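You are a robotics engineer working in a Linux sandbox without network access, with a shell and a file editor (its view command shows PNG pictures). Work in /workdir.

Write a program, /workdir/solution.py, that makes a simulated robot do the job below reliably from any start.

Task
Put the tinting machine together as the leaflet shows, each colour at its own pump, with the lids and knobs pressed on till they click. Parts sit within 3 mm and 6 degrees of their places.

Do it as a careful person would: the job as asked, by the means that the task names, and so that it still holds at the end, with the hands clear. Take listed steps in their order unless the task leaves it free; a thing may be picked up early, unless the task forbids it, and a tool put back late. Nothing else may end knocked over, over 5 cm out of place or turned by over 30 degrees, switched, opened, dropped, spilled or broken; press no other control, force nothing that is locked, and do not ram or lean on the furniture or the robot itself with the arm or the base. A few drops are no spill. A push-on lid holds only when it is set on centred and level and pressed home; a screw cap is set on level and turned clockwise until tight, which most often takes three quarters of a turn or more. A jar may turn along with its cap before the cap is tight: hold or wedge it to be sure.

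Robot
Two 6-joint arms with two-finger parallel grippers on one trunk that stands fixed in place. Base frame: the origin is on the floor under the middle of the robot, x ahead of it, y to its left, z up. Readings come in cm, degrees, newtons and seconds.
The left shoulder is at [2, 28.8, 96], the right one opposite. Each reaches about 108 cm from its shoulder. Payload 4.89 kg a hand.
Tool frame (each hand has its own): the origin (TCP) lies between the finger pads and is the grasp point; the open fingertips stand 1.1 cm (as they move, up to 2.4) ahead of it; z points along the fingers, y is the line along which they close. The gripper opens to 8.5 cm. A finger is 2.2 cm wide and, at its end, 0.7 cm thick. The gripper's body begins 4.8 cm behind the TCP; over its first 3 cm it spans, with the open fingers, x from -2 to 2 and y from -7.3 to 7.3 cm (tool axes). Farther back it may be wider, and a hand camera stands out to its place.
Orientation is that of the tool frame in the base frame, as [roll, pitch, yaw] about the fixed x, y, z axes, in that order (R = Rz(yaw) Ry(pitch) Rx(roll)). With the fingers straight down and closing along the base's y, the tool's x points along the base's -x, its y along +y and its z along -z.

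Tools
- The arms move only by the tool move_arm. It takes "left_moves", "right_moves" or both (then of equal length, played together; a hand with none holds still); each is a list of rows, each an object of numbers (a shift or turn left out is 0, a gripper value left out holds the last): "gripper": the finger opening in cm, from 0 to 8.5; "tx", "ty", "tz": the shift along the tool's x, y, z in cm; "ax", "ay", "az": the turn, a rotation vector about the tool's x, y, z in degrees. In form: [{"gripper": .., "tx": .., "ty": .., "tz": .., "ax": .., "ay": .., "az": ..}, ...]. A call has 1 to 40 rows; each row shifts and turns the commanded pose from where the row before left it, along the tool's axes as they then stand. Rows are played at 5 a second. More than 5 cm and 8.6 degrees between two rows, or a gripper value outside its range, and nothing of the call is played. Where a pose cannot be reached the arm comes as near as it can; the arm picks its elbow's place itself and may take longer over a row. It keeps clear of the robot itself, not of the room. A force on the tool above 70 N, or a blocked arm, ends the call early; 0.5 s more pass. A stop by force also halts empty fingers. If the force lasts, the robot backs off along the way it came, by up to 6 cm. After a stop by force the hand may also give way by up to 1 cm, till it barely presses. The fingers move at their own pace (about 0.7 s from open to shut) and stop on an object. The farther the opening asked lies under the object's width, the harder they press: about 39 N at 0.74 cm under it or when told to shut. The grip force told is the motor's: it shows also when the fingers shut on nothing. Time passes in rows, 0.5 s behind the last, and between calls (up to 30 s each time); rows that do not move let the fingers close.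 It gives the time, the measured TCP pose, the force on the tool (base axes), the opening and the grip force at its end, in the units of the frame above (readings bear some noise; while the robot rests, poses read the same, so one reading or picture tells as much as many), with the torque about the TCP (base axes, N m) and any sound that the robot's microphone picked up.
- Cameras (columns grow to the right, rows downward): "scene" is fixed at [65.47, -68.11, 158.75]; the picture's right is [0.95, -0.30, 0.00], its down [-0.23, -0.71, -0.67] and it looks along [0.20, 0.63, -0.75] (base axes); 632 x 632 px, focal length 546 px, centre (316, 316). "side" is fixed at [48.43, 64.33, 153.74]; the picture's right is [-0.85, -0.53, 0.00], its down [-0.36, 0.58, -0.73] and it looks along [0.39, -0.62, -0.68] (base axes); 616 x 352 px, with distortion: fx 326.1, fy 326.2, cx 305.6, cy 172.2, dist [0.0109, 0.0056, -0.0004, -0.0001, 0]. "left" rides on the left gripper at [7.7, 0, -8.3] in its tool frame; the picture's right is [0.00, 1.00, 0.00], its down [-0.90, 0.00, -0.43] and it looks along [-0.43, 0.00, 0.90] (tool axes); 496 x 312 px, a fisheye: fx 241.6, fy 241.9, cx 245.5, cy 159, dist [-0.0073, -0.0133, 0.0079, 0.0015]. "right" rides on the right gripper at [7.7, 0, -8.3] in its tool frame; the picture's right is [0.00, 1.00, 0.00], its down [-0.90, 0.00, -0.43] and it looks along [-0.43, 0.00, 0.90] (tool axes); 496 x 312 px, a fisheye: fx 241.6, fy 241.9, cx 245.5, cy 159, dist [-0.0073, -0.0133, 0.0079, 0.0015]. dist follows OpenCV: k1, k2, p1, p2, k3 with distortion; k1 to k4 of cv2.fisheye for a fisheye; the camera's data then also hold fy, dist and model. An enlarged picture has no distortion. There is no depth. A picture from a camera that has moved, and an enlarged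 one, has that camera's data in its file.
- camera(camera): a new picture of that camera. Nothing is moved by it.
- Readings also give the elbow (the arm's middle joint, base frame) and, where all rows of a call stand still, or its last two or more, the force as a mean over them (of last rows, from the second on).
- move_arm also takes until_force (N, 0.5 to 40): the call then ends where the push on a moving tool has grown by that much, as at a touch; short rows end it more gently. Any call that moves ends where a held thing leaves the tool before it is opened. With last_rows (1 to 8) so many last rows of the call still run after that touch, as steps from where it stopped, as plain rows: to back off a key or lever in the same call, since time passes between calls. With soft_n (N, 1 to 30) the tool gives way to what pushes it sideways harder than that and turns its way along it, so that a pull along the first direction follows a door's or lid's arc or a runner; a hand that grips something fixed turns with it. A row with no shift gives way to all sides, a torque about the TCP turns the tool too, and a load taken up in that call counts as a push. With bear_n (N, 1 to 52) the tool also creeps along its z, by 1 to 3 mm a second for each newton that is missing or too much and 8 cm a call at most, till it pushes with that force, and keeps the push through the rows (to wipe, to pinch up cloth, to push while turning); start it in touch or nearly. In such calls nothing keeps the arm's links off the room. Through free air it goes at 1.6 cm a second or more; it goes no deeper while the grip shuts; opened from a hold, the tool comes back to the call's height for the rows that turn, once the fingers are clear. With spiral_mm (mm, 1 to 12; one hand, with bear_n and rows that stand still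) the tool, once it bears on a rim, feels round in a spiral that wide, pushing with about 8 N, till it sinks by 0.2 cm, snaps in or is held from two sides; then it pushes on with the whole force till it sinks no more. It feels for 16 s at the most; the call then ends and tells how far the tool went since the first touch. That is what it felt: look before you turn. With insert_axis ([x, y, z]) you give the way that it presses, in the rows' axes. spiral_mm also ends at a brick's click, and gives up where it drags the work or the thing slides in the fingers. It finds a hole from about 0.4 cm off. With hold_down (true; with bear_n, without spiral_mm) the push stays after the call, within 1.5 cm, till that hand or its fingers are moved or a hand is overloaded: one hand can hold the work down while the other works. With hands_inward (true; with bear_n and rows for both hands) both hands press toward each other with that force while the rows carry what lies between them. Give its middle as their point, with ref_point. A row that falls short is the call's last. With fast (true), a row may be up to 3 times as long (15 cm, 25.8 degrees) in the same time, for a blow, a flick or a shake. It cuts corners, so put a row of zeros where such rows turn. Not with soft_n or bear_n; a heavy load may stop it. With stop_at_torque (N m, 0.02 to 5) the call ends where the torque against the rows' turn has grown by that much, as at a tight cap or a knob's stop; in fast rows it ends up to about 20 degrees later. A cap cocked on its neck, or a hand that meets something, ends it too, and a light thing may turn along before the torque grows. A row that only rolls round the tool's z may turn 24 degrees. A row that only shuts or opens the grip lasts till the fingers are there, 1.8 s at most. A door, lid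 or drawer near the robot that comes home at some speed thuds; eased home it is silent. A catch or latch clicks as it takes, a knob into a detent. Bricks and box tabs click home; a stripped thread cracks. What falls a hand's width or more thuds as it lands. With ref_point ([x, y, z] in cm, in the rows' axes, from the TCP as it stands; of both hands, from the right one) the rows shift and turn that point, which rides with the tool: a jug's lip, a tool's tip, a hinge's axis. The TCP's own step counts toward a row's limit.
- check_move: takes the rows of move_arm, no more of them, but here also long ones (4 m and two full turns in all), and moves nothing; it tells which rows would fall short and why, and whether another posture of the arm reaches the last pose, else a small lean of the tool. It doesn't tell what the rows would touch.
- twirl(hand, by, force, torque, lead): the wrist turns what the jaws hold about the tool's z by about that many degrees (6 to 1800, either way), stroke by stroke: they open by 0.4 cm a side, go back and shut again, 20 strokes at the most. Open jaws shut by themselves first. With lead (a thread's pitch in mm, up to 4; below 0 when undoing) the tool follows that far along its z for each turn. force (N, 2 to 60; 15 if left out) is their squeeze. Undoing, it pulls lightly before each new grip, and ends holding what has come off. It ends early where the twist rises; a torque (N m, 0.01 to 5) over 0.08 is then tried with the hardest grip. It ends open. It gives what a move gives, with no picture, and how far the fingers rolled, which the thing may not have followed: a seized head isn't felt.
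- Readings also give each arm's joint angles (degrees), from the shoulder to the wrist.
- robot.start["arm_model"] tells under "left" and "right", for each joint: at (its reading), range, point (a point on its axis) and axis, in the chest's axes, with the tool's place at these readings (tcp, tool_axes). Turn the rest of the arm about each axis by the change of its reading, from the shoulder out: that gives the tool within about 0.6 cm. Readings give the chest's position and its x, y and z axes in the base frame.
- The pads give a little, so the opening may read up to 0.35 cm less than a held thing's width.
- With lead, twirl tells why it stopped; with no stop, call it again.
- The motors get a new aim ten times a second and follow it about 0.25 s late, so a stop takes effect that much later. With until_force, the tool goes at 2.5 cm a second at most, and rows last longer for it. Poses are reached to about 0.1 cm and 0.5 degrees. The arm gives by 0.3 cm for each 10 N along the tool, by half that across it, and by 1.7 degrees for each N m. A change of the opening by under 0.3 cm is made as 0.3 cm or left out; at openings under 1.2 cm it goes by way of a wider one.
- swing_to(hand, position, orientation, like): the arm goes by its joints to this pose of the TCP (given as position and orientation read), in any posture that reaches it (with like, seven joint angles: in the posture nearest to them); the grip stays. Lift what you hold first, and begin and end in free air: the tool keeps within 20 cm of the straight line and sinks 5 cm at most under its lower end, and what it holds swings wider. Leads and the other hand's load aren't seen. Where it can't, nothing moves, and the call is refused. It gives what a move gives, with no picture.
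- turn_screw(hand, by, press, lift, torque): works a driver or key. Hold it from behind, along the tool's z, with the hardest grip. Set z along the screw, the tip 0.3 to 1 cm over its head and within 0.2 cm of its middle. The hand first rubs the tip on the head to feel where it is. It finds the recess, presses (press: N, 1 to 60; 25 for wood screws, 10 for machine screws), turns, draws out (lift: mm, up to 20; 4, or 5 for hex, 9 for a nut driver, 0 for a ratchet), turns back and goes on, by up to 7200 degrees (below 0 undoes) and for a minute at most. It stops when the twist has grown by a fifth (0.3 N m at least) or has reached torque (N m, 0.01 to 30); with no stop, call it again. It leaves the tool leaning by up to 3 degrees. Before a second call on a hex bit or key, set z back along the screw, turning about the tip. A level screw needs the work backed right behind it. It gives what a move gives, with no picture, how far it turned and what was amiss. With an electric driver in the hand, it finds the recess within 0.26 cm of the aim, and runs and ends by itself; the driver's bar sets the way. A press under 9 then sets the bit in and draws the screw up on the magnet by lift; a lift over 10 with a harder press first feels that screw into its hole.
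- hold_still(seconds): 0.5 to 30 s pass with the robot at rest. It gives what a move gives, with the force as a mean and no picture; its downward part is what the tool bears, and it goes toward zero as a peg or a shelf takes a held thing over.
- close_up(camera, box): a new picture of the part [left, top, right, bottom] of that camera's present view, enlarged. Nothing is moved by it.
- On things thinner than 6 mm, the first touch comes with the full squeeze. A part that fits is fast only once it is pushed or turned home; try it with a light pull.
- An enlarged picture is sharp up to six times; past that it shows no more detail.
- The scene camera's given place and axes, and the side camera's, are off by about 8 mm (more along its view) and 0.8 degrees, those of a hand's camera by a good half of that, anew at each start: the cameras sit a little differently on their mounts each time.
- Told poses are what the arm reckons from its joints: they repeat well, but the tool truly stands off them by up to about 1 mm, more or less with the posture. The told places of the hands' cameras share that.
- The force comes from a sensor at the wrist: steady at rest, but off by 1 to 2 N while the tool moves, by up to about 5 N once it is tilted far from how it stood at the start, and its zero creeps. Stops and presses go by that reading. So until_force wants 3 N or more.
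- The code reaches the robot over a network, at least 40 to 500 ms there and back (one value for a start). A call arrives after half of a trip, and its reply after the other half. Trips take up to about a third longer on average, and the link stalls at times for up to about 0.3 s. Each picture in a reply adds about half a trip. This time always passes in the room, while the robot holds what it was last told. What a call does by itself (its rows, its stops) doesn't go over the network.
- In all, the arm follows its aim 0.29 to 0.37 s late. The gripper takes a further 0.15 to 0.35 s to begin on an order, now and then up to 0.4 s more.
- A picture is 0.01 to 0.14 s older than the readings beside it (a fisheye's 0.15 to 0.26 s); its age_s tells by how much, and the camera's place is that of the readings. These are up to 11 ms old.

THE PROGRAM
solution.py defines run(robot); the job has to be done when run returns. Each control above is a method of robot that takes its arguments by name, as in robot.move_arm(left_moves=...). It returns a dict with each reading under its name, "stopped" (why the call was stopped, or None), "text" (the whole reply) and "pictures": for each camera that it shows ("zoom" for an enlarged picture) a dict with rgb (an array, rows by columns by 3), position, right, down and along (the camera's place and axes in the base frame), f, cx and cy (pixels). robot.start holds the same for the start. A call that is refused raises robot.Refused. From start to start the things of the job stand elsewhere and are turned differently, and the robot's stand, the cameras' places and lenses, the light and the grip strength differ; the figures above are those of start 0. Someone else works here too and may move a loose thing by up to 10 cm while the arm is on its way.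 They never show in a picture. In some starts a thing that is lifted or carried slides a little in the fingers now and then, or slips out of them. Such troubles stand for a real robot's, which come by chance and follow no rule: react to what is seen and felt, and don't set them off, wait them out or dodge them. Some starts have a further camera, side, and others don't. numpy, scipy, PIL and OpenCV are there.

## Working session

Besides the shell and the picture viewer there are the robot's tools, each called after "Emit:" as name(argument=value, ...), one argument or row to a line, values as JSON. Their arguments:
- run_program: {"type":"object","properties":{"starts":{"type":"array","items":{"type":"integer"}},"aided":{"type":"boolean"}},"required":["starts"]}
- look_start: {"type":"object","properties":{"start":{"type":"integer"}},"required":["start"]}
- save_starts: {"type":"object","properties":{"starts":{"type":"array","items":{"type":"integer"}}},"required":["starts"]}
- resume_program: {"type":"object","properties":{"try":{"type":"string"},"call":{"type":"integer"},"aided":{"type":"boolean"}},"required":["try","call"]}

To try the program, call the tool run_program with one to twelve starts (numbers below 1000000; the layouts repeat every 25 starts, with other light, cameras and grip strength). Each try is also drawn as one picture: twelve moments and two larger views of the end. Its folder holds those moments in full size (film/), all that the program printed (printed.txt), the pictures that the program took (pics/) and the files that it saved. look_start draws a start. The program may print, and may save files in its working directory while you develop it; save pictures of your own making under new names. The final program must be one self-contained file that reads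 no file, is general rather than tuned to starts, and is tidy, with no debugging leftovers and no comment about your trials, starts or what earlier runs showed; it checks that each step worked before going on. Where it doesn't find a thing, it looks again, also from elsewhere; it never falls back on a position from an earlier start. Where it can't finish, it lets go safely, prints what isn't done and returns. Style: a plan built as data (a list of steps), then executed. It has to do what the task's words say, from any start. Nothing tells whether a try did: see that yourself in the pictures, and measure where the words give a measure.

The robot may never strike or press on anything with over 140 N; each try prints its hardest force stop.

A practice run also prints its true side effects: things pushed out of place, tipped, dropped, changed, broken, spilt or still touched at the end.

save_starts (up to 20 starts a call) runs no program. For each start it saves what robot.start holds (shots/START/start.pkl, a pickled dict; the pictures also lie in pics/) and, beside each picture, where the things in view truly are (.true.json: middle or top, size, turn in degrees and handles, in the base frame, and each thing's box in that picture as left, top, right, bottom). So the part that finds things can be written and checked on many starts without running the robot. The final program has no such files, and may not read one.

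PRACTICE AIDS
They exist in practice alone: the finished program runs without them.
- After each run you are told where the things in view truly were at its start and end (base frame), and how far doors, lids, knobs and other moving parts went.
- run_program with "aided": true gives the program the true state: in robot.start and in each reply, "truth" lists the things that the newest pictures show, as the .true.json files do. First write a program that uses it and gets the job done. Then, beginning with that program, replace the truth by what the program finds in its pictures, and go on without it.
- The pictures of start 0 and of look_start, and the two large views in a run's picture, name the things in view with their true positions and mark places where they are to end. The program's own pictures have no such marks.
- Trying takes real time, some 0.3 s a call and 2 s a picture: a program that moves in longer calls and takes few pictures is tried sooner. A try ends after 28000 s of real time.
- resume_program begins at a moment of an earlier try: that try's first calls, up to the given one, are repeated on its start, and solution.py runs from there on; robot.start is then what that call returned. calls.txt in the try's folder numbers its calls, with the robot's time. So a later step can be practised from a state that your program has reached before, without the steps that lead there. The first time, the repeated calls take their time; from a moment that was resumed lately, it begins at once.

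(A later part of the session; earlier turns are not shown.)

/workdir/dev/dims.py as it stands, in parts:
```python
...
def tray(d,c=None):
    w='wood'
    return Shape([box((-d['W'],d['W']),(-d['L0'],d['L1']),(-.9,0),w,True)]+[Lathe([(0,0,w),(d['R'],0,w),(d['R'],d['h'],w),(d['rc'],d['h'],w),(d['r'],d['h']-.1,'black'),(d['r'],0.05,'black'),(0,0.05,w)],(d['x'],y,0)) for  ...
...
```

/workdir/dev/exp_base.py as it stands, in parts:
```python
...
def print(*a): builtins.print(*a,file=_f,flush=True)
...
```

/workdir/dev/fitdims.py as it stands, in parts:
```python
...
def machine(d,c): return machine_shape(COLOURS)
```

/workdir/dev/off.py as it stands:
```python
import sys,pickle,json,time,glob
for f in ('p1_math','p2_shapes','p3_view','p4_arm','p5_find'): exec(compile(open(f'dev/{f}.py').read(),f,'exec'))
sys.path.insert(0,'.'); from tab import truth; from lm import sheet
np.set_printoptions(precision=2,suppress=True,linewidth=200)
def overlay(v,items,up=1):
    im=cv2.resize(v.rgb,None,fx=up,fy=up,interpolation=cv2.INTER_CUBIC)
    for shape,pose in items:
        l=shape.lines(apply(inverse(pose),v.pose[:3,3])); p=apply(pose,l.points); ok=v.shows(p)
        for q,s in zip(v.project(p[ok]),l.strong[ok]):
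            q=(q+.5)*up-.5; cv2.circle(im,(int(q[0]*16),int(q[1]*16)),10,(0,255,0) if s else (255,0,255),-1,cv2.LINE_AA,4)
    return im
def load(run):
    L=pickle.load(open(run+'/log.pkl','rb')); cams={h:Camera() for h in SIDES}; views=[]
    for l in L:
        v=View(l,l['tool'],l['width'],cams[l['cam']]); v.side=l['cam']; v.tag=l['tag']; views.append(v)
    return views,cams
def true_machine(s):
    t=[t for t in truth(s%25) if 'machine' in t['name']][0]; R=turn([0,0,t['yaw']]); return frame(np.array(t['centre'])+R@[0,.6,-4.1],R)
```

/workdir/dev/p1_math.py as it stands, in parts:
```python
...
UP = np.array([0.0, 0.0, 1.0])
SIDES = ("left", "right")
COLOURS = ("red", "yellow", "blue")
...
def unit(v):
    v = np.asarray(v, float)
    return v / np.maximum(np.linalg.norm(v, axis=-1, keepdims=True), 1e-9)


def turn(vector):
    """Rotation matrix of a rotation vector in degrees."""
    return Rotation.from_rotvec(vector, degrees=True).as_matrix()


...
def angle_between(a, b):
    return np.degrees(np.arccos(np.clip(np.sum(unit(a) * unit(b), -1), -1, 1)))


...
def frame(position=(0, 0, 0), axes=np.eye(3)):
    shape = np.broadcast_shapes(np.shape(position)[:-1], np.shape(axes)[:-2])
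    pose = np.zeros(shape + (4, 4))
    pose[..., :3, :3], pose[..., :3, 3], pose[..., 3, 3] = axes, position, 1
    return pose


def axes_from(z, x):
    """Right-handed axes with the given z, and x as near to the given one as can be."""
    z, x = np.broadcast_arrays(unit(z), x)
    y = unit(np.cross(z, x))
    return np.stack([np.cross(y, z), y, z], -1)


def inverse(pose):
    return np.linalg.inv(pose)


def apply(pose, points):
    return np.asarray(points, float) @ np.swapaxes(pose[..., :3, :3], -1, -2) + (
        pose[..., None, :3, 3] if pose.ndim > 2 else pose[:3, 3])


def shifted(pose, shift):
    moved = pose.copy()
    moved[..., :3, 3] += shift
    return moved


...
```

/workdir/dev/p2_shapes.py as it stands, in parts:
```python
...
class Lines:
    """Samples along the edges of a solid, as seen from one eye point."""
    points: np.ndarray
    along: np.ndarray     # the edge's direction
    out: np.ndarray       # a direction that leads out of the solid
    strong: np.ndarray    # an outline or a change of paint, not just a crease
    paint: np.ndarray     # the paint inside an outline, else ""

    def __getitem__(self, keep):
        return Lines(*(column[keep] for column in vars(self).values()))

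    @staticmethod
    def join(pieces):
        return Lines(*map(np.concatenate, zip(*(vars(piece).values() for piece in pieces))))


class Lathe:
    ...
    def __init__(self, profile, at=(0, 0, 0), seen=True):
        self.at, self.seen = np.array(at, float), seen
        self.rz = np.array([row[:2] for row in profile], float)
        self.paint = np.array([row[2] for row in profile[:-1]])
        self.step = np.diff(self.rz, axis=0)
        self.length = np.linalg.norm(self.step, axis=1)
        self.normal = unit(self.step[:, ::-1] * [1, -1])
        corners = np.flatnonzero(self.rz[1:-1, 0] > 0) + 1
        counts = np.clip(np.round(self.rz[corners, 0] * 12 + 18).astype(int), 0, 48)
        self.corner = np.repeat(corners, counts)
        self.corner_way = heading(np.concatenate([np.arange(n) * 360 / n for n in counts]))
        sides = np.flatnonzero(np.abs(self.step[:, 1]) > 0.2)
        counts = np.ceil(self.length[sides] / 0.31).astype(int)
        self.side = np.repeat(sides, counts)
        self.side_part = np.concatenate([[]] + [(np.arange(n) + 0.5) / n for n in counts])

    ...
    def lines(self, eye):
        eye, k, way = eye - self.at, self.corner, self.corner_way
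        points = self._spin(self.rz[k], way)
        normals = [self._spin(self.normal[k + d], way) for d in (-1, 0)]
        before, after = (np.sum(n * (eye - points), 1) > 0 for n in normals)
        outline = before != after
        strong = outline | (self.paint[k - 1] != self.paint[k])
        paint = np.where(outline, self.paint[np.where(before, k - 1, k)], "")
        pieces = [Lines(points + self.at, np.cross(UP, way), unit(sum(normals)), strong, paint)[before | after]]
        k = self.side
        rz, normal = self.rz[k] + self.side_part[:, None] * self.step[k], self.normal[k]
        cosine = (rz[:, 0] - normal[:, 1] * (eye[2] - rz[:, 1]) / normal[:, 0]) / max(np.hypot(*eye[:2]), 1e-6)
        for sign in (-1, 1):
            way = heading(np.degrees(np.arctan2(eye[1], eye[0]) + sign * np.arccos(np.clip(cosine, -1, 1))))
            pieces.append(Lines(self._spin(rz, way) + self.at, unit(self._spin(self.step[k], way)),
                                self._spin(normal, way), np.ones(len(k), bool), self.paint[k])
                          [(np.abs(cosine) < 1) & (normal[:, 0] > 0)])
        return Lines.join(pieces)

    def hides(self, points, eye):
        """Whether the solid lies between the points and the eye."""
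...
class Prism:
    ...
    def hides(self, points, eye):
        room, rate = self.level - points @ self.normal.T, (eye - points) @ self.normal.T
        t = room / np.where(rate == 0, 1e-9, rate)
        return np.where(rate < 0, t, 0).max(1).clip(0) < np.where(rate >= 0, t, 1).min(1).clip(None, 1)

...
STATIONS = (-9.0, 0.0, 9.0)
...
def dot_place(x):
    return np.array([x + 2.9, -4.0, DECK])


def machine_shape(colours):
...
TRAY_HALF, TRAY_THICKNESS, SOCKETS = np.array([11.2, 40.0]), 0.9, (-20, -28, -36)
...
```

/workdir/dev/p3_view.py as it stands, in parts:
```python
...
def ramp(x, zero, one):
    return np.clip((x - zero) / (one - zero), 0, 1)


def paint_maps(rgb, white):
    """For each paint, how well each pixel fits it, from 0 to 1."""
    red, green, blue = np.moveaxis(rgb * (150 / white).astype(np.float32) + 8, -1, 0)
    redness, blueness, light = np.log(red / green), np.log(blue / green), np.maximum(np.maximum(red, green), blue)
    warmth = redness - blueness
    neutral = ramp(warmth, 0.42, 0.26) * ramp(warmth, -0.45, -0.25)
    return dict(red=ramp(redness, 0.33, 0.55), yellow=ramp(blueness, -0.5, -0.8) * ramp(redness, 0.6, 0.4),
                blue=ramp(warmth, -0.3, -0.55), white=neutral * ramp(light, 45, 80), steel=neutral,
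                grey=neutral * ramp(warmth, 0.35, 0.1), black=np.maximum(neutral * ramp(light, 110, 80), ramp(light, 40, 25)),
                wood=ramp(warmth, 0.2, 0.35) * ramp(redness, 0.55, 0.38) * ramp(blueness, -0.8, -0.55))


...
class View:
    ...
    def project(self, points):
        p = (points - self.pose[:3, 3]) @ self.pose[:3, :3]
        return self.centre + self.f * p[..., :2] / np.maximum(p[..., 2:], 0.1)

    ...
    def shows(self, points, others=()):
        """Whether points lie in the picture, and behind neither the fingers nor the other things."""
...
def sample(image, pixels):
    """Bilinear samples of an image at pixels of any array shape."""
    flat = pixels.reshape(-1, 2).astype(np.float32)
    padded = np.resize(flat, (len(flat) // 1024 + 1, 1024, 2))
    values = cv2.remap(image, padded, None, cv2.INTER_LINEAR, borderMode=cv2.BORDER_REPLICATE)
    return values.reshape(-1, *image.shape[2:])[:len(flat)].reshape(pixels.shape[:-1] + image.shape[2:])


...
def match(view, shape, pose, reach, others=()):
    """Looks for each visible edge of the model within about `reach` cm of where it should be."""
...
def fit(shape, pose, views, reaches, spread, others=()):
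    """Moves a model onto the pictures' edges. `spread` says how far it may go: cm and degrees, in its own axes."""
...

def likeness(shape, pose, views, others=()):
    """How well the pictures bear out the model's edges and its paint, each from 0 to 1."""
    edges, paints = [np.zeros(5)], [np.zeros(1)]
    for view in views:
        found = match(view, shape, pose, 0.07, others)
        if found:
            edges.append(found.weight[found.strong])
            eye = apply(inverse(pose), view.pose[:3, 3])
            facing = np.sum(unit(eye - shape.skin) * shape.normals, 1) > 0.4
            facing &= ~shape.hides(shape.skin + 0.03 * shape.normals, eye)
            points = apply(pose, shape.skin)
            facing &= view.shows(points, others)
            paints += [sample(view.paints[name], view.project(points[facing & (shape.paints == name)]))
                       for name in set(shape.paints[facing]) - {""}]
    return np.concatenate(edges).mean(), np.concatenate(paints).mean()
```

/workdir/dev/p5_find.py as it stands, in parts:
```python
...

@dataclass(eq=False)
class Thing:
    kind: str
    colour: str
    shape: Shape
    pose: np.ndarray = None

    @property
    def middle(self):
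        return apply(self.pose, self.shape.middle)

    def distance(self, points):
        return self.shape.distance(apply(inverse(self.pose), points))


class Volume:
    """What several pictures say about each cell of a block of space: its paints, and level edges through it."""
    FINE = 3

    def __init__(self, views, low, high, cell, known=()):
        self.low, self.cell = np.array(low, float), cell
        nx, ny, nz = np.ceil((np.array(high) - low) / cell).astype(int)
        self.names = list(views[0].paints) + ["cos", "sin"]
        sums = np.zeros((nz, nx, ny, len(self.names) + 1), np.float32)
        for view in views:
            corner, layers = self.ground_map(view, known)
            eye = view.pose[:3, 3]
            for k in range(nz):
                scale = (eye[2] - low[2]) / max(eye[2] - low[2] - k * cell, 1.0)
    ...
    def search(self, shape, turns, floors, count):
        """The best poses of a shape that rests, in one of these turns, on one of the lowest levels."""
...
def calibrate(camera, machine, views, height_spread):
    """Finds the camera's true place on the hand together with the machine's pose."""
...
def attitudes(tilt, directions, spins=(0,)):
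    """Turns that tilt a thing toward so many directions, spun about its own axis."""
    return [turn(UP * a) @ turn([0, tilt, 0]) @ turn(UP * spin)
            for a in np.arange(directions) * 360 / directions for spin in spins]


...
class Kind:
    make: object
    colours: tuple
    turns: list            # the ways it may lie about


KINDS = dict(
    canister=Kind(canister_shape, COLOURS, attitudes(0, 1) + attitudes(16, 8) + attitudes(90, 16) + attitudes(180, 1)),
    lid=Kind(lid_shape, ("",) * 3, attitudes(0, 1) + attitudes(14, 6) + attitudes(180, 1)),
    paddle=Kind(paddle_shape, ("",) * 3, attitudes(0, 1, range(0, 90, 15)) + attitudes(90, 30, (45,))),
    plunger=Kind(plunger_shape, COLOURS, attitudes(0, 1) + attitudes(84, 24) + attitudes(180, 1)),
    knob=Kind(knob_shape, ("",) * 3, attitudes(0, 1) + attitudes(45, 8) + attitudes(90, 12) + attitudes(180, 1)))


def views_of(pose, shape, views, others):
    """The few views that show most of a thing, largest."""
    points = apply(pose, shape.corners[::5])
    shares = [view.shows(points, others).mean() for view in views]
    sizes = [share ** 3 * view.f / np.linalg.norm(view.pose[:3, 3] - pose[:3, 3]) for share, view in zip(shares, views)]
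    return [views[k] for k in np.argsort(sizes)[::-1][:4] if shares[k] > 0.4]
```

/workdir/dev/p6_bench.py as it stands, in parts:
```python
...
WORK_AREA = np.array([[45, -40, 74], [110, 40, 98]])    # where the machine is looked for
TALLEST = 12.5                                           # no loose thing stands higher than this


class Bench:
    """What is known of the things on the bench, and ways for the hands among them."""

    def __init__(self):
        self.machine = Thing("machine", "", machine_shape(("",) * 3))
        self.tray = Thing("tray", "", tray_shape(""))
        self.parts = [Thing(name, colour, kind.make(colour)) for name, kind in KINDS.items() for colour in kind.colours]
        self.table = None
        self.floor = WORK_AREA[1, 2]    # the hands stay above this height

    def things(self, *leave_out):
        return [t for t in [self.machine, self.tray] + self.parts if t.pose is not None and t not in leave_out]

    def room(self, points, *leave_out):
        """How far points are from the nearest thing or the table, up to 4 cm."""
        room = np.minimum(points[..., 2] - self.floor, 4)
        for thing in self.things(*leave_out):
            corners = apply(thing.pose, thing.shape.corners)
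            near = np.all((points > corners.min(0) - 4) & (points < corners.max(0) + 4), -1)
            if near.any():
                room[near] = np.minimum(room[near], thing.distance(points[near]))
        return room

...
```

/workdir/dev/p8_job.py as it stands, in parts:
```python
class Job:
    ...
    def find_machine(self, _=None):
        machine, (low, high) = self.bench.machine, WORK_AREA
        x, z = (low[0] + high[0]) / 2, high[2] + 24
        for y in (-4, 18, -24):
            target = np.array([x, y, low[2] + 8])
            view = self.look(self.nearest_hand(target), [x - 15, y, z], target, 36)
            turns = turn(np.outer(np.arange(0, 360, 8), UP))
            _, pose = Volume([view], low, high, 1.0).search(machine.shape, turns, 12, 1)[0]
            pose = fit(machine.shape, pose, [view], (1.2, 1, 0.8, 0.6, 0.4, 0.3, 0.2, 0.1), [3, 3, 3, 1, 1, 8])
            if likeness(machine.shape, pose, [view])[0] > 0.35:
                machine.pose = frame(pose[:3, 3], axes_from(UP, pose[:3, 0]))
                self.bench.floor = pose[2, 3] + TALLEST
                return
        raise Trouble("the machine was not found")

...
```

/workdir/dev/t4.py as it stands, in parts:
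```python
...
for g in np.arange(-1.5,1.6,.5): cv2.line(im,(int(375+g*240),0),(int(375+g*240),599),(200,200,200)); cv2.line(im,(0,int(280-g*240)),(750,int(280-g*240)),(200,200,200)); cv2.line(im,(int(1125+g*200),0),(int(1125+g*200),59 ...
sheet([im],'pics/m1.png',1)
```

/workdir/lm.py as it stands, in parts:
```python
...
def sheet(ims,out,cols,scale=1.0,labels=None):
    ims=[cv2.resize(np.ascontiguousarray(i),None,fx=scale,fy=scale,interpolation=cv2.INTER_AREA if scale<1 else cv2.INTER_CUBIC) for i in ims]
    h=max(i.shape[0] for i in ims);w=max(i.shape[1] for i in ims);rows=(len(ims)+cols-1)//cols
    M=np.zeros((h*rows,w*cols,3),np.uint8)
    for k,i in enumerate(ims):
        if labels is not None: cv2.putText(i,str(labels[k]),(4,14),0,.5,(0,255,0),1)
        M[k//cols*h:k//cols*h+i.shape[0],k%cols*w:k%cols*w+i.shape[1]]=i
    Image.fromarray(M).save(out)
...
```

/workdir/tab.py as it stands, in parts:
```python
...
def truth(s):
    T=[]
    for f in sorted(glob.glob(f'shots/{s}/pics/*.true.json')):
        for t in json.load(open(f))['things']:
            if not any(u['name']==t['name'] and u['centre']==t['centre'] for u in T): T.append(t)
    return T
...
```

```bash
cd /workdir; python - <<'EOF'
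s=open('/workdir/dev/p3_view.py').read()
i=s.index('def likeness(')
s=s[:i]+'''@dataclass
class Likeness:
    edges: float       # share of the model's outline that the pictures show
    paint: float       # share of its skin that has the right paint
    evidence: float    # length of edge explained, to tell rival poses apart

    @property
    def score(self):
        return self.edges * self.paint ** 2


def likeness(shape, pose, views, others=()):
    """How well the pictures bear out a model at this pose."""
    edges, paints, evidence = [np.zeros(5)], [np.zeros(1)], 0.0
    for view in views:
        found = match(view, shape, pose, 0.07, others)
        if found:
            edges.append(found.weight[found.strong])
            evidence += np.sum((found.weight - 0.2) * np.where(found.strong, 1, 0.4))
            eye = apply(inverse(pose), view.pose[:3, 3])
            facing = np.sum(unit(eye - shape.skin) * shape.normals, 1) > 0.4
            facing &= ~shape.hides(shape.skin + 0.03 * shape.normals, eye)
            points = apply(pose, shape.skin)
            facing &= view.shows(points, others)
            paints += [sample(view.paints[name], view.project(points[facing & (shape.paints == name)]))
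                       for name in set(shape.paints[facing]) - {""}]
    return Likeness(np.concatenate(edges).mean(), np.concatenate(paints).mean(), evidence)
'''
open('/workdir/dev/p3_view.py','w').write(s)
s=open('/workdir/dev/p8_job.py').read()
s=s.replace("likeness(machine.shape, pose, [view])[0] > 0.35","likeness(machine.shape, pose, [view]).edges > 0.35")
open('/workdir/dev/p8_job.py','w').write(s)
s=open('/workdir/dev/p6_bench.py').read()
s=s.replace('''    def room(self,''','''    def read_colours(self, views):
        """The colour of each station, from the dot beside its pump."""
        votes = np.zeros((3, 3))
        dots = apply(self.machine.pose, [dot_place(x) + 0.1 * UP for x in STATIONS])
        for view in views:
            votes += view.shows(dots, [self.machine])[:, None] * np.transpose(
                [sample(view.paints[colour], view.project(dots)) for colour in COLOURS])
        order = max(itertools.permutations(range(3)), key=lambda order: votes[range(3), order].sum())
        self.colours = [COLOURS[k] for k in order]
        self.machine.shape = machine_shape(self.colours)

    def find_tray(self, views):
        foot, shape = self.machine.pose[:3, 3], self.tray.shape
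        self.table = foot[2] - TRAY_THICKNESS
        volume = Volume(views, foot - [26, 62, TRAY_THICKNESS], foot + [26, 62, 2.2], 0.45, [self.machine])
        turns = turn(np.outer([a + b for a in np.arange(-6, 6.1, 1.5) for b in (0, 180)], UP))
        poses = [fit(shape, pose, views, COARSE, [1, 1, 0.01, 0.01, 0.01, 2], [self.machine])
                 for _, pose in volume.search(shape, turns, 1, 3)]
        self.tray.pose = max(poses, key=lambda pose: likeness(shape, pose, views, [self.machine]).evidence)

    def ground(self, point):
        """The heights that a thing here may stand on."""
        x, y, _ = np.abs(apply(inverse(self.tray.pose), point))
        over = min(TRAY_HALF - [x, y])
        return [self.tray.pose[2, 3]] * int(over > -1) + [self.table, self.table + CLOTH] * int(over < 1)

    def refine(self, shape, pose, views, others):
        """The pose near this one that fits the pictures best, and its likeness. A level pose is preferred."""
        pose = fit(shape, pose, views, COARSE, [1, 1, 1, 12, 12, 12], others)
        options = [(pose, 1.0)]
        if abs(pose[2, 2]) > 0.93:
            axes = axes_from(UP * np.sign(pose[2, 2]), pose[:3, 0])
            middle = apply(pose, shape.middle)
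            for height in self.ground(middle):
                place = np.r_[middle[:2], height + shape.height / 2]
                if abs(place[2] - middle[2]) < 0.7:
                    level = fit(shape, frame(place - axes @ shape.middle, axes), views, FINE,
                                [1, 1, 0.01, 0.01, 0.01, 12], others)
                    options.append((level, 1.1))
        judged = [(pose, likeness(shape, pose, views, others), bonus) for pose, bonus in options]
        pose, like, bonus = max(judged, key=lambda row: row[1].evidence * row[2])
        like.evidence *= bonus * (1.1 if pose[2, 2] > 0.9 else 1)
        return pose, like

    def find_parts(self, views, low, high, rise=TRAY_THICKNESS, tries=4):
        """Looks between two corners for the parts whose place is not known, resting up to `rise` over the table."""
        for name, kind in KINDS.items():
            volume = None
            for colour in dict.fromkeys(kind.colours):
                wanted = [p for p in self.parts if (p.kind, p.colour) == (name, colour) and p.pose is None]
                if not wanted:
                    continue
                shape, others, found = wanted[0].shape, self.things(self.tray), []
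                volume = volume or Volume(views, [*low, self.table], [*high, self.table + rise + 11.6], 0.4, others)
                for _, pose in volume.search(shape, kind.turns, round(rise / 0.4) + 1, tries * (len(wanted) + 2)):
                    near = [t for t in others if np.linalg.norm(t.middle - pose[:3, 3]) < t.shape.radius + 12]
                    seen_in = views_of(pose, shape, views, near)
                    found.append((*self.refine(shape, pose, seen_in, near), seen_in))
                found = [row for row in found if row[1].score > LIKELY]
                while wanted and found:
                    best = max(found, key=lambda row: row[1].score)[0]
                    rivals = [row for row in found if np.linalg.norm(
                        apply(row[0], shape.middle) - apply(best, shape.middle)) < 1.8]
                    found = [row for row in found if not any(row is rival for rival in rivals)]
                    pose, like, seen_in = max(rivals, key=lambda row: row[1].evidence / len(row[2]))
                    if np.mean(self.room(apply(pose, shape.skin), self.tray) < -0.3) < 0.1:
                        part = wanted.pop()
                        part.pose, part.views, part.score = pose, seen_in, like.score

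    def room(self,''',1)
s=s.replace('''TALLEST = 12.5                                           # no loose thing stands higher than this
''','''TALLEST = 12.5                                           # no loose thing stands higher than this
CLOTH = 0.5                                              # thickness of the drop cloth
LIKELY = 0.22                                            # the least score at which a part counts as seen
COARSE, FINE = (0.5, 0.4, 0.3, 0.2, 0.15, 0.1, 0.07), (0.25, 0.15, 0.1, 0.07)    # reaches for fitting
''').replace("self.table = None\n","self.colours = self.table = None\n")
open('/workdir/dev/p6_bench.py','w').write(s)
s=open('/workdir/dev/p5_find.py').read()
s=s.replace('''    pose: np.ndarray = None

    @property
    def middle''','''    pose: np.ndarray = None
    views: tuple = ()      # the pictures that its pose comes from
    score: float = 0.0

    @property
    def middle''')
open('/workdir/dev/p5_find.py','w').write(s)
s=open('/workdir/dev/off.py').read()
s=s.replace("'p5_find')","'p5_find','p6_bench')")
open('/workdir/dev/off.py','w').write(s)
EOF
cat > dev/t8.py <<'EOF'
exec(open('dev/off.py').read())
import os
def world(run):
    s=int(run.split('start')[1]); views,cams=load(run); T=true_machine(s); b=Bench(); M=b.machine; t=time.time()
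    for h in SIDES:
        M.pose=shifted(T,[.4,-.4,0]); calibrate(cams[h],M,[v for v in views if v.tag=='machine' and v.side==h],.02)
    b.read_colours(views); b.find_tray(views); b.floor=b.table; m=M.pose[:3,3]; t1=time.time()
    b.find_parts(views,m[:2]+[-20,-60],m[:2]+[32,56]); out=[]
    TT=truth(s%25); worst=(0,0)
    for p in b.parts:
        if p.pose is None: out.append(f'MISSING {p.colour} {p.kind}'); continue
        tr=[x for x in TT if p.kind in x['name'] and p.colour in x['name'] and not(p.kind=='canister' and 'lid' in x['name'])]
        x=min(tr,key=lambda x:np.linalg.norm(p.middle-x['centre'])); d=np.linalg.norm(p.middle-x['centre']); dt=angle_between(p.pose[:3,2],UP)-x['tilt']
        if d>.25 or abs(dt)>3 or p.score<.33: out.append(f"{p.colour} {p.kind} t{x['tilt']} d{d:.2f} dt{dt:.0f} s{p.score:.2f} n{len(p.views)}")
    print(s,s%25,'' if b.colours==list(COLOURS) else b.colours,'tray',b.tray.pose[:2,3].round(1),round(np.degrees(np.arctan2(b.tray.pose[1,0],b.tray.pose[0,0])),1),f'{t1-t:.0f}+{time.time()-t1:.0f}s',' | '.join(out),flush=True)
    os.makedirs('dev/worlds',exist_ok=True); pickle.dump(dict(machine=M.pose,tray=b.tray.pose,parts=[p.pose for p in b.parts]),open(f'dev/worlds/{s%25}.pkl','wb'))
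for run in sys.argv[1:]: world(run)
EOF
cat > dev/par.sh <<'EOF'
#!/bin/bash
# usage: par.sh script args...  (splits the args over two processes)
s=$1; shift; a=(); b=(); i=0
for x in "$@"; do if ((i%2)); then a+=($x); else b+=($x); fi; i=$((i+1)); done
export OMP_NUM_THREADS=1 OPENBLAS_NUM_THREADS=1
python $s "${a[@]}" > /tmp/pa.txt 2>&1 & python $s "${b[@]}" > /tmp/pb.txt 2>&1; wait; cat /tmp/pa.txt /tmp/pb.txt
EOF
chmod +x dev/par.sh; dev/par.sh dev/t8.py runs/00[67]_* runs/01[01]_*
```

```text
4 4  tray [66.4 -7.8] 1.0 4+21s  paddle t0 d0.05 dt0 s0.32 n4 |  knob t0 d0.34 dt13 s0.47 n3 |  knob t0 d0.19 dt9 s0.49 n4
12 12  tray [81.6  7. ] 0.0 5+25s blue canister t9 d28.96 dt79 s0.35 n4
15 15  tray [81.6  6.9] 0.0 4+23s blue canister t0 d46.35 dt89 s0.32 n4 |  lid t0 d0.32 dt7 s0.33 n4 | yellow plunger t0 d0.05 dt0 s0.32 n4 | blue plunger t80 d0.07 dt-1 s0.33 n4 |  knob t0 d0.08 dt0 s0.32 n4 |  knob t0 d0.07 dt0 s0.33 n4
19 19  tray [81.6 -3.6] 0.7 4+22s MISSING yellow plunger |  knob t180 d0.50 dt-0 s0.43 n3 |  knob t0 d0.12 dt6 s0.52 n4
24 24  tray [76.9  1.8] -0.1 4+18s red canister t0 d0.28 dt0 s0.40 n4 | yellow canister t20 d0.37 dt1 s0.49 n3 | blue canister t0 d0.29 dt0 s0.43 n4 |  lid t0 d0.30 dt0 s0.42 n3 |  lid t0 d0.36 dt4 s0.44 n2 |  lid t0 d0.31 dt0 s0.55 n2 | MISSING  paddle |  paddle t0 d0.44 dt1 s0.33 n4 |  paddle t88 d0.37 dt-2 s0.38 n4 | red plunger t0 d0.26 dt2 s0.35 n4 | yellow plunger t0 d0.31 dt0 s0.29 n3 | MISSING blue plunger |  knob t0 d0.48 dt16 s0.41 n2 |  knob t0 d1.25 dt101 s0.41 n1 |  knob t0 d0.51 dt0 s0.53 n1
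38 13  tray [71.6  2. ] -0.0 4+20s  knob t0 d0.15 dt7 s0.62 n4
9 9  tray [80.2  6.6] -0.3 4+18s 
26 1  tray [66.6  2. ] -0.1 4+17s  knob t0 d0.19 dt3 s0.64 n4
30 5  tray [71.7  1.9] -0.1 4+19s MISSING  paddle |  paddle t90 d0.16 dt-3 s0.31 n4 |  paddle t0 d0.08 dt0 s0.33 n4 | yellow plunger t0 d10.54 dt91 s0.30 n2 | blue plunger t0 d0.08 dt0 s0.25 n4
36 11  tray [76.7  7.1] -0.0 4+23s  paddle t0 d0.16 dt0 s0.28 n4 | MISSING yellow plunger
42 17  tray [71.6 12.1] -0.0 5+21s yellow canister t7 d0.22 dt-0 s0.30 n4 | blue canister t13 d0.37 dt-1 s0.39 n3
46 21  tray [71.7 -8. ] 0.0 4+20s blue canister t2 d0.05 dt-1 s0.28 n4 | red plunger t0 d0.06 dt0 s0.32 n4
48 23  tray [76.7 -3. ] -0.1 4+19s yellow canister t14 d0.29 dt154 s0.30 n3 | yellow plunger t0 d0.08 dt0 s0.22 n4 |  knob t0 d0.20 dt6 s0.50 n4
0 0  tray [81.6 -3. ] 0.0 4+21s  knob t0 d0.15 dt4 s0.46 n4 |  knob t0 d0.77 dt7 s0.68 n1
10 10  tray [81.7  1.9] 0.0 4+22s red plunger t0 d0.48 dt1 s0.34 n3 | MISSING  knob |  knob t0 d0.24 dt10 s0.52 n2
14 14  tray [81.6 -7.8] -0.1 4+23s  paddle t0 d0.15 dt0 s0.29 n4 |  paddle t90 d0.29 dt3 s0.40 n3 |  paddle t90 d0.38 dt-2 s0.44 n2 | MISSING yellow plunger |  knob t0 d0.17 dt0 s0.32 n4 |  knob t0 d0.27 dt0 s0.40 n4
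18 18  tray [86.6 -8. ] -0.1 4+21s yellow canister t5 d0.49 dt1 s0.25 n3 |  paddle t0 d0.06 dt0 s0.30 n4 | blue plunger t0 d0.05 dt0 s0.32 n4 | MISSING  knob
2 2  tray [71.7 -7.9] -0.1 4+20s  lid t0 d0.34 dt4 s0.60 n2 |  paddle t0 d0.14 dt0 s0.32 n4 | yellow plunger t0 d0.12 dt1 s0.23 n4 |  knob t48 d0.27 dt-3 s0.40 n3 |  knob t0 d0.31 dt12 s0.52 n2
29 4  tray [66.4 -7.7] 1.0 4+21s  knob t0 d0.25 dt5 s0.51 n3 |  knob t0 d0.24 dt7 s0.55 n3 |  knob t0 d0.14 dt6 s0.62 n3
6 6  tray [71.7 12. ] -0.1 4+19s yellow canister t0 d0.11 dt0 s0.30 n3 | MISSING  paddle | red plunger t0 d0.11 dt0 s0.32 n4
25 0  tray [81.6 -3. ] -0.0 4+21s 
28 3  tray [66.6 12.1] 0.1 4+19s yellow canister t0 d0.04 dt0 s0.28 n3 | MISSING  paddle |  knob t0 d0.15 dt5 s0.47 n4
32 7  tray [76.6  2. ] 0.1 4+22s blue plunger t0 d0.07 dt0 s0.29 n4
41 16  tray [76.7 -8. ] -0.1 4+21s MISSING yellow plunger |  knob t0 d0.21 dt5 s0.59 n4
45 20  tray [81.6  2. ] -0.0 4+20s  knob t0 d0.25 dt7 s0.61 n3
47 22  tray [81.6 -3. ] -0.0 4+20s 
```

```bash
cd /workdir; cat > dev/t9.py <<'EOF'
exec(open('dev/off.py').read())
def crop(v,items,c,half=7,size=200):
    s=v.f/np.dot(c-v.pose[:3,3],v.pose[:3,2]); u=v.project(c); k=size/(2*half*s)
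    A=np.array([[k,0,size/2-k*u[0]],[0,k,size/2-k*u[1]]]); im=cv2.warpAffine(v.rgb,A,(size,size),flags=cv2.INTER_CUBIC); raw=im.copy()
    for shape,pose in items:
        m=match(v,shape,pose,.07)
        if m is None: continue
        for q,w,st in zip(v.project(m.points),m.weight,m.strong):
            if st: q=A@np.r_[q,1]; cv2.circle(im,(int(q[0]*16),int(q[1]*16)),12,(0,255,0) if w>.4 else (255,0,255),-1,cv2.LINE_AA,4)
    return raw,im
rows=[]
for arg in sys.argv[1:]:
    s,name,x,y=arg.split(':'); s=int(s); run=[r for r in glob.glob(f'runs/0[01]*_start{s}') if r[5:8] in('006','007','010','011')][0]
    views,cams=load(run); T=true_machine(s); b=Bench(); M=b.machine
    for h in SIDES:
        M.pose=shifted(T,[.4,-.4,0]); calibrate(cams[h],M,[v for v in views if v.tag=='machine' and v.side==h],.02)
    W=pickle.load(open(f'dev/worlds/{s%25}.pkl','rb')); b.tray.pose=W['tray']; b.table=80.
    name=name.replace('_',' '); t=min([t for t in truth(s%25) if name in t['name']],key=lambda t:np.hypot(t['centre'][0]-float(x),t['centre'][1]-float(y))); c=np.array(t['centre'])
    k=name.split()[-1]; K=KINDS[k]; sh=K.make(name.split()[0])
    V=Volume(views,[c[0]-9,c[1]-9,80],[c[0]+9,c[1]+9,92.5],.4,[M]); R=[]
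    for a,p in V.search(sh,K.turns,3,4):
        vs=views_of(p,sh,views,[M]); q,l=b.refine(sh,p,vs,[M]); R.append((np.linalg.norm(apply(q,sh.middle)-c),q,vs))
        print(arg,f"t{t['tilt']} stage1 {a:.2f} d0 {np.linalg.norm(apply(p,sh.middle)-c):.1f} t0 {angle_between(p[:3,2],UP):.0f} -> d {R[-1][0]:.2f} t {angle_between(q[:3,2],UP):.0f} e {l.edges:.2f} p {l.paint:.2f} ev {l.evidence:.0f} n{len(vs)}")
    _,q,vs=min(R,key=lambda r:r[0]); ims=[i for v in vs for i in crop(v,[(sh,q)],c)]; rows+=ims+[ims[0]*0]*(8-len(ims))
sheet(rows,'pics/m1.png',8)
EOF
python dev/t9.py 36:yellow_plunger:0:0 41:yellow_plunger:0:0 28:paddle:80:14 30:paddle:85:-10 12:blue_canister:0:0 48:yellow_canister:0:0
```

```text
36:yellow_plunger:0:0 t0 stage1 0.76 d0 0.3 t0 0 -> d 0.23 t 0 e 0.29 p 0.81 ev 70 n4
36:yellow_plunger:0:0 t0 stage1 0.31 d0 7.6 t0 0 -> d 7.50 t 7 e 0.13 p 0.14 ev -40 n4
36:yellow_plunger:0:0 t0 stage1 0.29 d0 8.2 t0 0 -> d 8.26 t 5 e 0.07 p 0.09 ev -73 n4
36:yellow_plunger:0:0 t0 stage1 0.29 d0 8.9 t0 0 -> d 9.23 t 0 e 0.12 p 0.23 ev -51 n4
41:yellow_plunger:0:0 t0 stage1 0.62 d0 0.3 t0 0 -> d 0.16 t 0 e 0.35 p 0.76 ev 114 n4
41:yellow_plunger:0:0 t0 stage1 0.48 d0 6.4 t0 0 -> d 6.55 t 0 e 0.28 p 0.24 ev 67 n4
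41:yellow_plunger:0:0 t0 stage1 0.26 d0 5.4 t0 0 -> d 5.57 t 2 e 0.14 p 0.12 ev -30 n4
41:yellow_plunger:0:0 t0 stage1 0.22 d0 9.0 t0 84 -> d 8.89 t 79 e 0.10 p 0.10 ev -65 n4
28:paddle:80:14 t6 stage1 0.50 d0 5.0 t0 90 -> d 5.14 t 85 e 0.15 p 0.60 ev -22 n4
28:paddle:80:14 t6 stage1 0.42 d0 8.1 t0 90 -> d 7.86 t 86 e 0.14 p 0.57 ev -26 n4
28:paddle:80:14 t6 stage1 0.42 d0 4.4 t0 90 -> d 3.91 t 88 e 0.14 p 0.86 ev -26 n4
28:paddle:80:14 t6 stage1 0.42 d0 6.6 t0 90 -> d 6.24 t 97 e 0.13 p 0.73 ev -32 n4
30:paddle:85:-10 t6 stage1 0.37 d0 4.2 t0 90 -> d 4.33 t 94 e 0.17 p 0.76 ev -16 n4
30:paddle:85:-10 t6 stage1 0.37 d0 0.3 t0 0 -> d 0.16 t 5 e 0.42 p 0.91 ev 98 n4
30:paddle:85:-10 t6 stage1 0.36 d0 6.7 t0 90 -> d 6.72 t 89 e 0.11 p 0.49 ev -32 n4
30:paddle:85:-10 t6 stage1 0.36 d0 4.0 t0 90 -> d 3.89 t 87 e 0.12 p 0.66 ev -38 n4
12:blue_canister:0:0 t9 stage1 0.67 d0 0.6 t0 16 -> d 0.11 t 9 e 0.35 p 0.88 ev 128 n4
12:blue_canister:0:0 t9 stage1 0.54 d0 0.5 t0 180 -> d 0.18 t 168 e 0.31 p 0.89 ev 93 n4
12:blue_canister:0:0 t9 stage1 0.44 d0 8.8 t0 0 -> d 9.13 t 9 e 0.18 p 0.99 ev -21 n4
12:blue_canister:0:0 t9 stage1 0.42 d0 8.8 t0 180 -> d 9.14 t 171 e 0.21 p 0.99 ev 1 n4
48:yellow_canister:0:0 t14 stage1 0.86 d0 0.3 t0 16 -> d 0.29 t 16 e 0.33 p 0.89 ev 102 n4
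48:yellow_canister:0:0 t14 stage1 0.63 d0 0.8 t0 180 -> d 0.31 t 167 e 0.41 p 0.88 ev 82 n3
48:yellow_canister:0:0 t14 stage1 0.43 d0 1.6 t0 90 -> d 1.02 t 85 e 0.17 p 0.74 ev -15 n4
48:yellow_canister:0:0 t14 stage1 0.40 d0 2.1 t0 90 -> d 1.15 t 90 e 0.16 p 0.71 ev -12 n3
```

View /workdir/pics/m1.png

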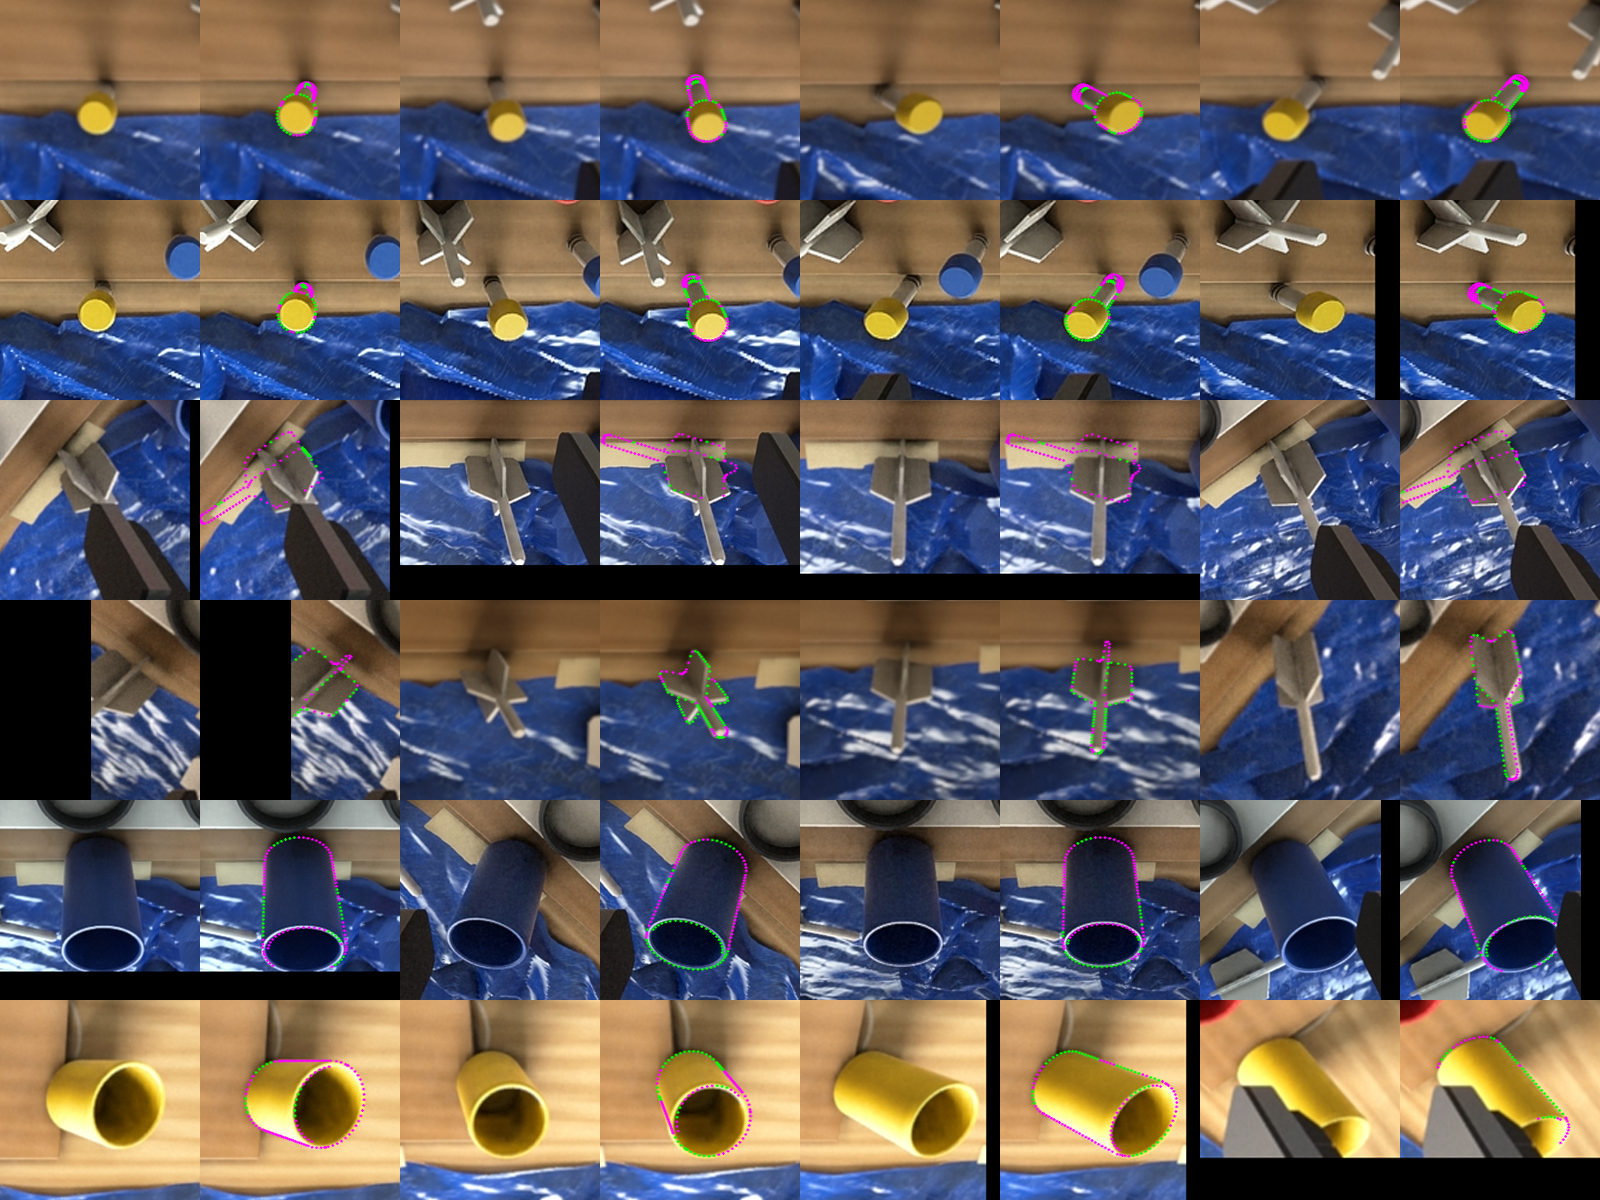

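```bash
cd /workdir; python - <<'EOF'
import re
def sub(f,a,b,n=1):
    s=open(f).read(); assert a in s,(f,a); open(f,'w').write(s.replace(a,b) if n==0 else s.replace(a,b,n))
f='/workdir/dev/p2_shapes.py'
sub(f,"    strong: np.ndarray    # an outline or a change of paint, not just a crease","    strong: np.ndarray    # an outline, not just a crease or a change of paint")
sub(f,"        strong = outline | (self.paint[k - 1] != self.paint[k])\n","")
sub(f,"unit(sum(normals)), strong, paint)","unit(sum(normals)), outline, paint)")
sub(f,"np.clip(np.round(self.rz[corners, 0] * 12 + 18).astype(int), 0, 48)","np.clip(np.round(self.rz[corners, 0] * 22).astype(int), 14, 48)")
f='/workdir/dev/p3_view.py'
sub(f,'''def likeness(shape, pose, views, others=()):
    """How well the pictures bear out a model at this pose."""
    edges, paints, evidence = [np.zeros(5)], [np.zeros(1)], 0.0
    for view in views:
''','''def likeness(shape, place, views, others=()):
    """How well the pictures bear out a model at this pose; each picture may be a little off."""
    edges, paints, evidence = [np.zeros(5)], [np.zeros(1)], 0.0
    for view in views:
        pose = fit(shape, place, [view], [0.13], [0.02] * 3 + [0.01] * 3, others)
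''')
sub(f,"white=neutral * ramp(light, 45, 80), steel","white=neutral * ramp(light, 45, 80) * ramp(warmth, -0.35, -0.15), steel")
f='/workdir/dev/p5_find.py'
sub(f,'''KINDS = dict(
    canister=Kind(canister_shape, COLOURS, attitudes(0, 1) + attitudes(16, 8) + attitudes(90, 16) + attitudes(180, 1)),
    lid=Kind(lid_shape, ("",) * 3, attitudes(0, 1) + attitudes(14, 6) + attitudes(180, 1)),
    paddle=Kind(paddle_shape, ("",) * 3, attitudes(0, 1, range(0, 90, 15)) + attitudes(90, 30, (45,))),
    plunger=Kind(plunger_shape, COLOURS, attitudes(0, 1) + attitudes(84, 24) + attitudes(180, 1)),
    knob=Kind(knob_shape, ("",) * 3, attitudes(0, 1) + attitudes(45, 8) + attitudes(90, 12) + attitudes(180, 1)))
''','''UPRIGHT, UPSIDE_DOWN = attitudes(0, 1), attitudes(180, 1)
KINDS = dict(
    canister=Kind(canister_shape, COLOURS, [UPRIGHT + attitudes(16, 8), attitudes(90, 16), UPSIDE_DOWN]),
    lid=Kind(lid_shape, ("",) * 3, [UPRIGHT + attitudes(14, 6), UPSIDE_DOWN]),
    paddle=Kind(paddle_shape, ("",) * 3, [attitudes(0, 1, range(0, 90, 15)) + attitudes(7, 4, range(0, 90, 15)),
                                          attitudes(90, 30, (45,)) + attitudes(97, 30, (45,))]),
    plunger=Kind(plunger_shape, COLOURS, [UPRIGHT, attitudes(80, 24) + attitudes(92, 24), UPSIDE_DOWN]),
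    knob=Kind(knob_shape, ("",) * 3, [UPRIGHT, attitudes(45, 8), attitudes(90, 12), UPSIDE_DOWN]))
''')
sub(f,"turns: list            # the ways it may lie about","turns: list            # the ways it may lie about, in groups")
f='/workdir/dev/p6_bench.py'
s=open(f).read(); i=s.index("    def find_parts("); j=s.index("    def room(self")
s=s[:i]+'''    def sightings(self, kind, shape, volume, views, floors, count):
        """Poses at which the pictures show a shape, with their likeness, the most likely first."""
        found = []
        for turns in kind.turns:
            for _, pose in volume.search(shape, turns, floors, count):
                near = self.near(pose[:3, 3], 12, self.tray)
                seen_in = views_of(pose, shape, views, near)
                pose = fit(shape, pose, seen_in, COARSE[:4], LOOSE, near)
                if likeness(shape, pose, seen_in[:2], near).score > LIKELY / 2:
                    found.append(self.refine(shape, pose, seen_in, near))
        return sorted((row for row in found if row[1].score > LIKELY), key=lambda row: -row[1].score)

    def find_parts(self, views, low, high, rise=TRAY_THICKNESS, spare=3):
        """Looks between two corners for the parts whose place is not known, resting up to `rise` over the table."""
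        for name, kind in KINDS.items():
            missing = [part for part in self.parts if part.kind == name and part.pose is None]
            if missing:
                volume = Volume(views, [*low, self.table], [*high, self.table + rise + 11.6], 0.4, self.things(self.tray))
            for colour in {part.colour: 0 for part in missing}:
                wanted = [part for part in missing if part.colour == colour]
                shape = wanted[0].shape
                found = self.sightings(kind, shape, volume, views, round(rise / 0.4) + 1, spare + 2 * len(wanted))
                while wanted and found:
                    best = found[0][0]
                    same = [np.linalg.norm(apply(pose, shape.middle) - apply(best, shape.middle)) < 1.8 for pose, _ in found]
                    near = self.near(best[:3, 3], 12, self.tray)
                    seen_in = views_of(best, shape, views, near)
                    pose, like = max((self.refine(shape, pose, seen_in, near) for pose, _ in itertools.compress(found, same)),
                                     key=lambda row: row[1].evidence)
                    found = [row for row, rival in zip(found, same) if not rival]
                    if np.mean(self.room(apply(pose, shape.skin), self.tray) < -0.3) < 0.1:
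                        part = wanted.pop()
                        part.pose, part.views, part.score = pose, seen_in, like.score

'''+s[j:]
s=s.replace("pose = fit(shape, pose, views, COARSE, [1, 1, 1, 12, 12, 12], others)","pose = fit(shape, pose, views, FINE, LOOSE, others)")
s=s.replace('''# reaches for fitting
''','''# reaches for fitting
LOOSE = (1, 1, 1, 12, 12, 12)
''')
s=s.replace('''    def read_colours(''','''    def near(self, point, distance, *leave_out):
        return [t for t in self.things(*leave_out) if np.linalg.norm(t.middle - point) < t.shape.radius + distance]

    def read_colours(''')
open(f,'w').write(s)
sub('/workdir/dev/t9.py',"for a,p in V.search(sh,K.turns,3,4):","for a,p in [r for g in K.turns for r in V.search(sh,g,3,2)]:")
sub('/workdir/dev/t9.py',"q,l=b.refine(sh,p,vs,[M])","q,l=b.refine(sh,fit(sh,p,vs,COARSE[:4],LOOSE,[M]),vs,[M])")
sub('/workdir/dev/t8.py',"d>.25 or abs(dt)>3 or p.score<.33","d>.3 or abs(dt)>4 or p.score<.36")
sub('/workdir/dev/t8.py',"n{len(p.views)}\")","n{len(p.views)}\"+(str(p.middle) if d>2 else ''))")
EOF
dev/par.sh dev/t8.py runs/00[67]_* runs/01[01]_*
```

```text
4 4  tray [66.4 -7.8] 1.0 3+22s  paddle t0 d0.05 dt0 s0.35 n4 | MISSING blue plunger |  knob t0 d0.32 dt11 s0.49 n3
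12 12  tray [81.6  7. ] 0.0 3+23s yellow canister t13 d0.22 dt2 s0.36 n3 | blue canister t9 d28.80 dt79 s0.36 n4[110.91 -14.82  83.66]
15 15  tray [81.6  6.9] 0.0 3+23s blue canister t0 d46.16 dt90 s0.32 n4[110.85 -14.81  83.78] | blue plunger t80 d0.07 dt-0 s0.28 n4 |  knob t0 d0.09 dt0 s0.34 n4 |  knob t0 d0.06 dt0 s0.36 n4
19 19  tray [81.6 -3.6] 0.7 3+23s blue canister t0 d0.10 dt0 s0.36 n4 | MISSING yellow plunger
24 24  tray [76.9  1.9] -0.1 3+21s yellow canister t20 d0.38 dt1 s0.51 n3 |  lid t0 d0.39 dt1 s0.40 n2 |  paddle t88 d4.04 dt-82 s0.00 n0[ 91.22 -17.52  85.34] |  paddle t0 d0.45 dt1 s0.34 n4 |  paddle t88 d0.45 dt-1 s0.52 n4 | yellow plunger t0 d0.53 dt2 s0.30 n3 | blue plunger t0 d76.73 dt88 s0.26 n2[114.7   48.44  81.73] |  knob t0 d0.42 dt17 s0.39 n2 |  knob t0 d0.51 dt0 s0.00 n0 |  knob t0 d0.76 dt7 s0.46 n2
38 13  tray [71.6  2. ] -0.0 3+23s  knob t0 d0.17 dt9 s0.65 n4
9 9  tray [80.2  6.6] -0.3 3+23s 
26 1  tray [66.7  2. ] -0.1 4+23s 
30 5  tray [71.6  1.9] -0.0 4+24s blue canister t0 d0.10 dt0 s0.36 n4 |  paddle t90 d0.17 dt-2 s0.32 n4 |  paddle t6 d0.21 dt-1 s0.36 n4 | blue plunger t0 d0.08 dt0 s0.33 n4 |  knob t0 d0.25 dt6 s0.49 n4
36 11  tray [76.7  7.1] -0.0 4+26s  paddle t0 d0.16 dt0 s0.29 n4 |  paddle t2 d0.13 dt-0 s0.33 n4 |  paddle t0 d0.14 dt0 s0.35 n4 | yellow plunger t0 d0.25 dt0 s0.23 n4
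42 17  tray [71.6 12.1] -0.0 4+24s yellow canister t7 d0.22 dt-0 s0.30 n4
46 21  tray [71.7 -8. ] 0.0 4+24s blue canister t2 d0.02 dt-1 s0.29 n4 |  paddle t0 d0.10 dt0 s0.34 n4
48 23  tray [76.7 -3. ] -0.1 4+23s yellow canister t14 d0.28 dt2 s0.26 n3 | blue canister t0 d0.10 dt0 s0.36 n4 |  paddle t90 d0.30 dt6 s0.37 n4 | yellow plunger t0 d0.07 dt0 s0.23 n4
0 0  tray [81.6 -3. ] 0.0 3+21s  knob t0 d0.73 dt1 s0.67 n1
10 10  tray [81.7  1.9] 0.0 3+22s MISSING  knob |  knob t0 d0.24 dt7 s0.51 n2
14 14  tray [81.6 -7.8] -0.1 3+23s  paddle t0 d0.14 dt0 s0.34 n4 |  paddle t90 d0.42 dt-1 s0.47 n2 | yellow plunger t0 d0.12 dt0 s0.22 n4 |  knob t0 d0.14 dt0 s0.36 n4
18 18  tray [86.6 -8. ] -0.1 3+24s yellow canister t5 d0.53 dt1 s0.25 n3 |  lid t11 d0.10 dt-11 s0.46 n3 |  paddle t0 d0.06 dt0 s0.31 n4 |  knob t90 d0.33 dt86 s0.27 n3
2 2  tray [71.7 -7.9] -0.1 3+22s  paddle t0 d0.14 dt0 s0.35 n4 | yellow plunger t0 d0.13 dt0 s0.28 n4 |  knob t0 d0.42 dt5 s0.68 n1
29 4  tray [66.4 -7.7] 1.0 3+23s  lid t0 d0.15 dt4 s0.40 n4 | blue plunger t78 d0.07 dt3 s0.29 n4 |  knob t0 d0.14 dt5 s0.65 n3
6 6  tray [71.7 12. ] -0.0 3+23s yellow canister t0 d0.12 dt0 s0.30 n3
25 0  tray [81.6 -3. ] -0.0 4+24s blue canister t1 d0.11 dt-1 s0.35 n4 |  paddle t90 d0.06 dt1 s0.30 n4
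28 3  tray [66.6 12.1] 0.2 4+24s yellow canister t0 d0.03 dt0 s0.28 n3
32 7  tray [76.6  2.1] 0.1 4+25s blue plunger t0 d0.06 dt0 s0.32 n4
41 16  tray [76.7 -8. ] -0.1 4+23s yellow plunger t0 d0.16 dt0 s0.24 n4
45 20  tray [81.6  2. ] -0.0 4+24s  knob t0 d0.15 dt4 s0.57 n4
47 22  tray [81.6 -3. ] -0.0 4+25s 
```

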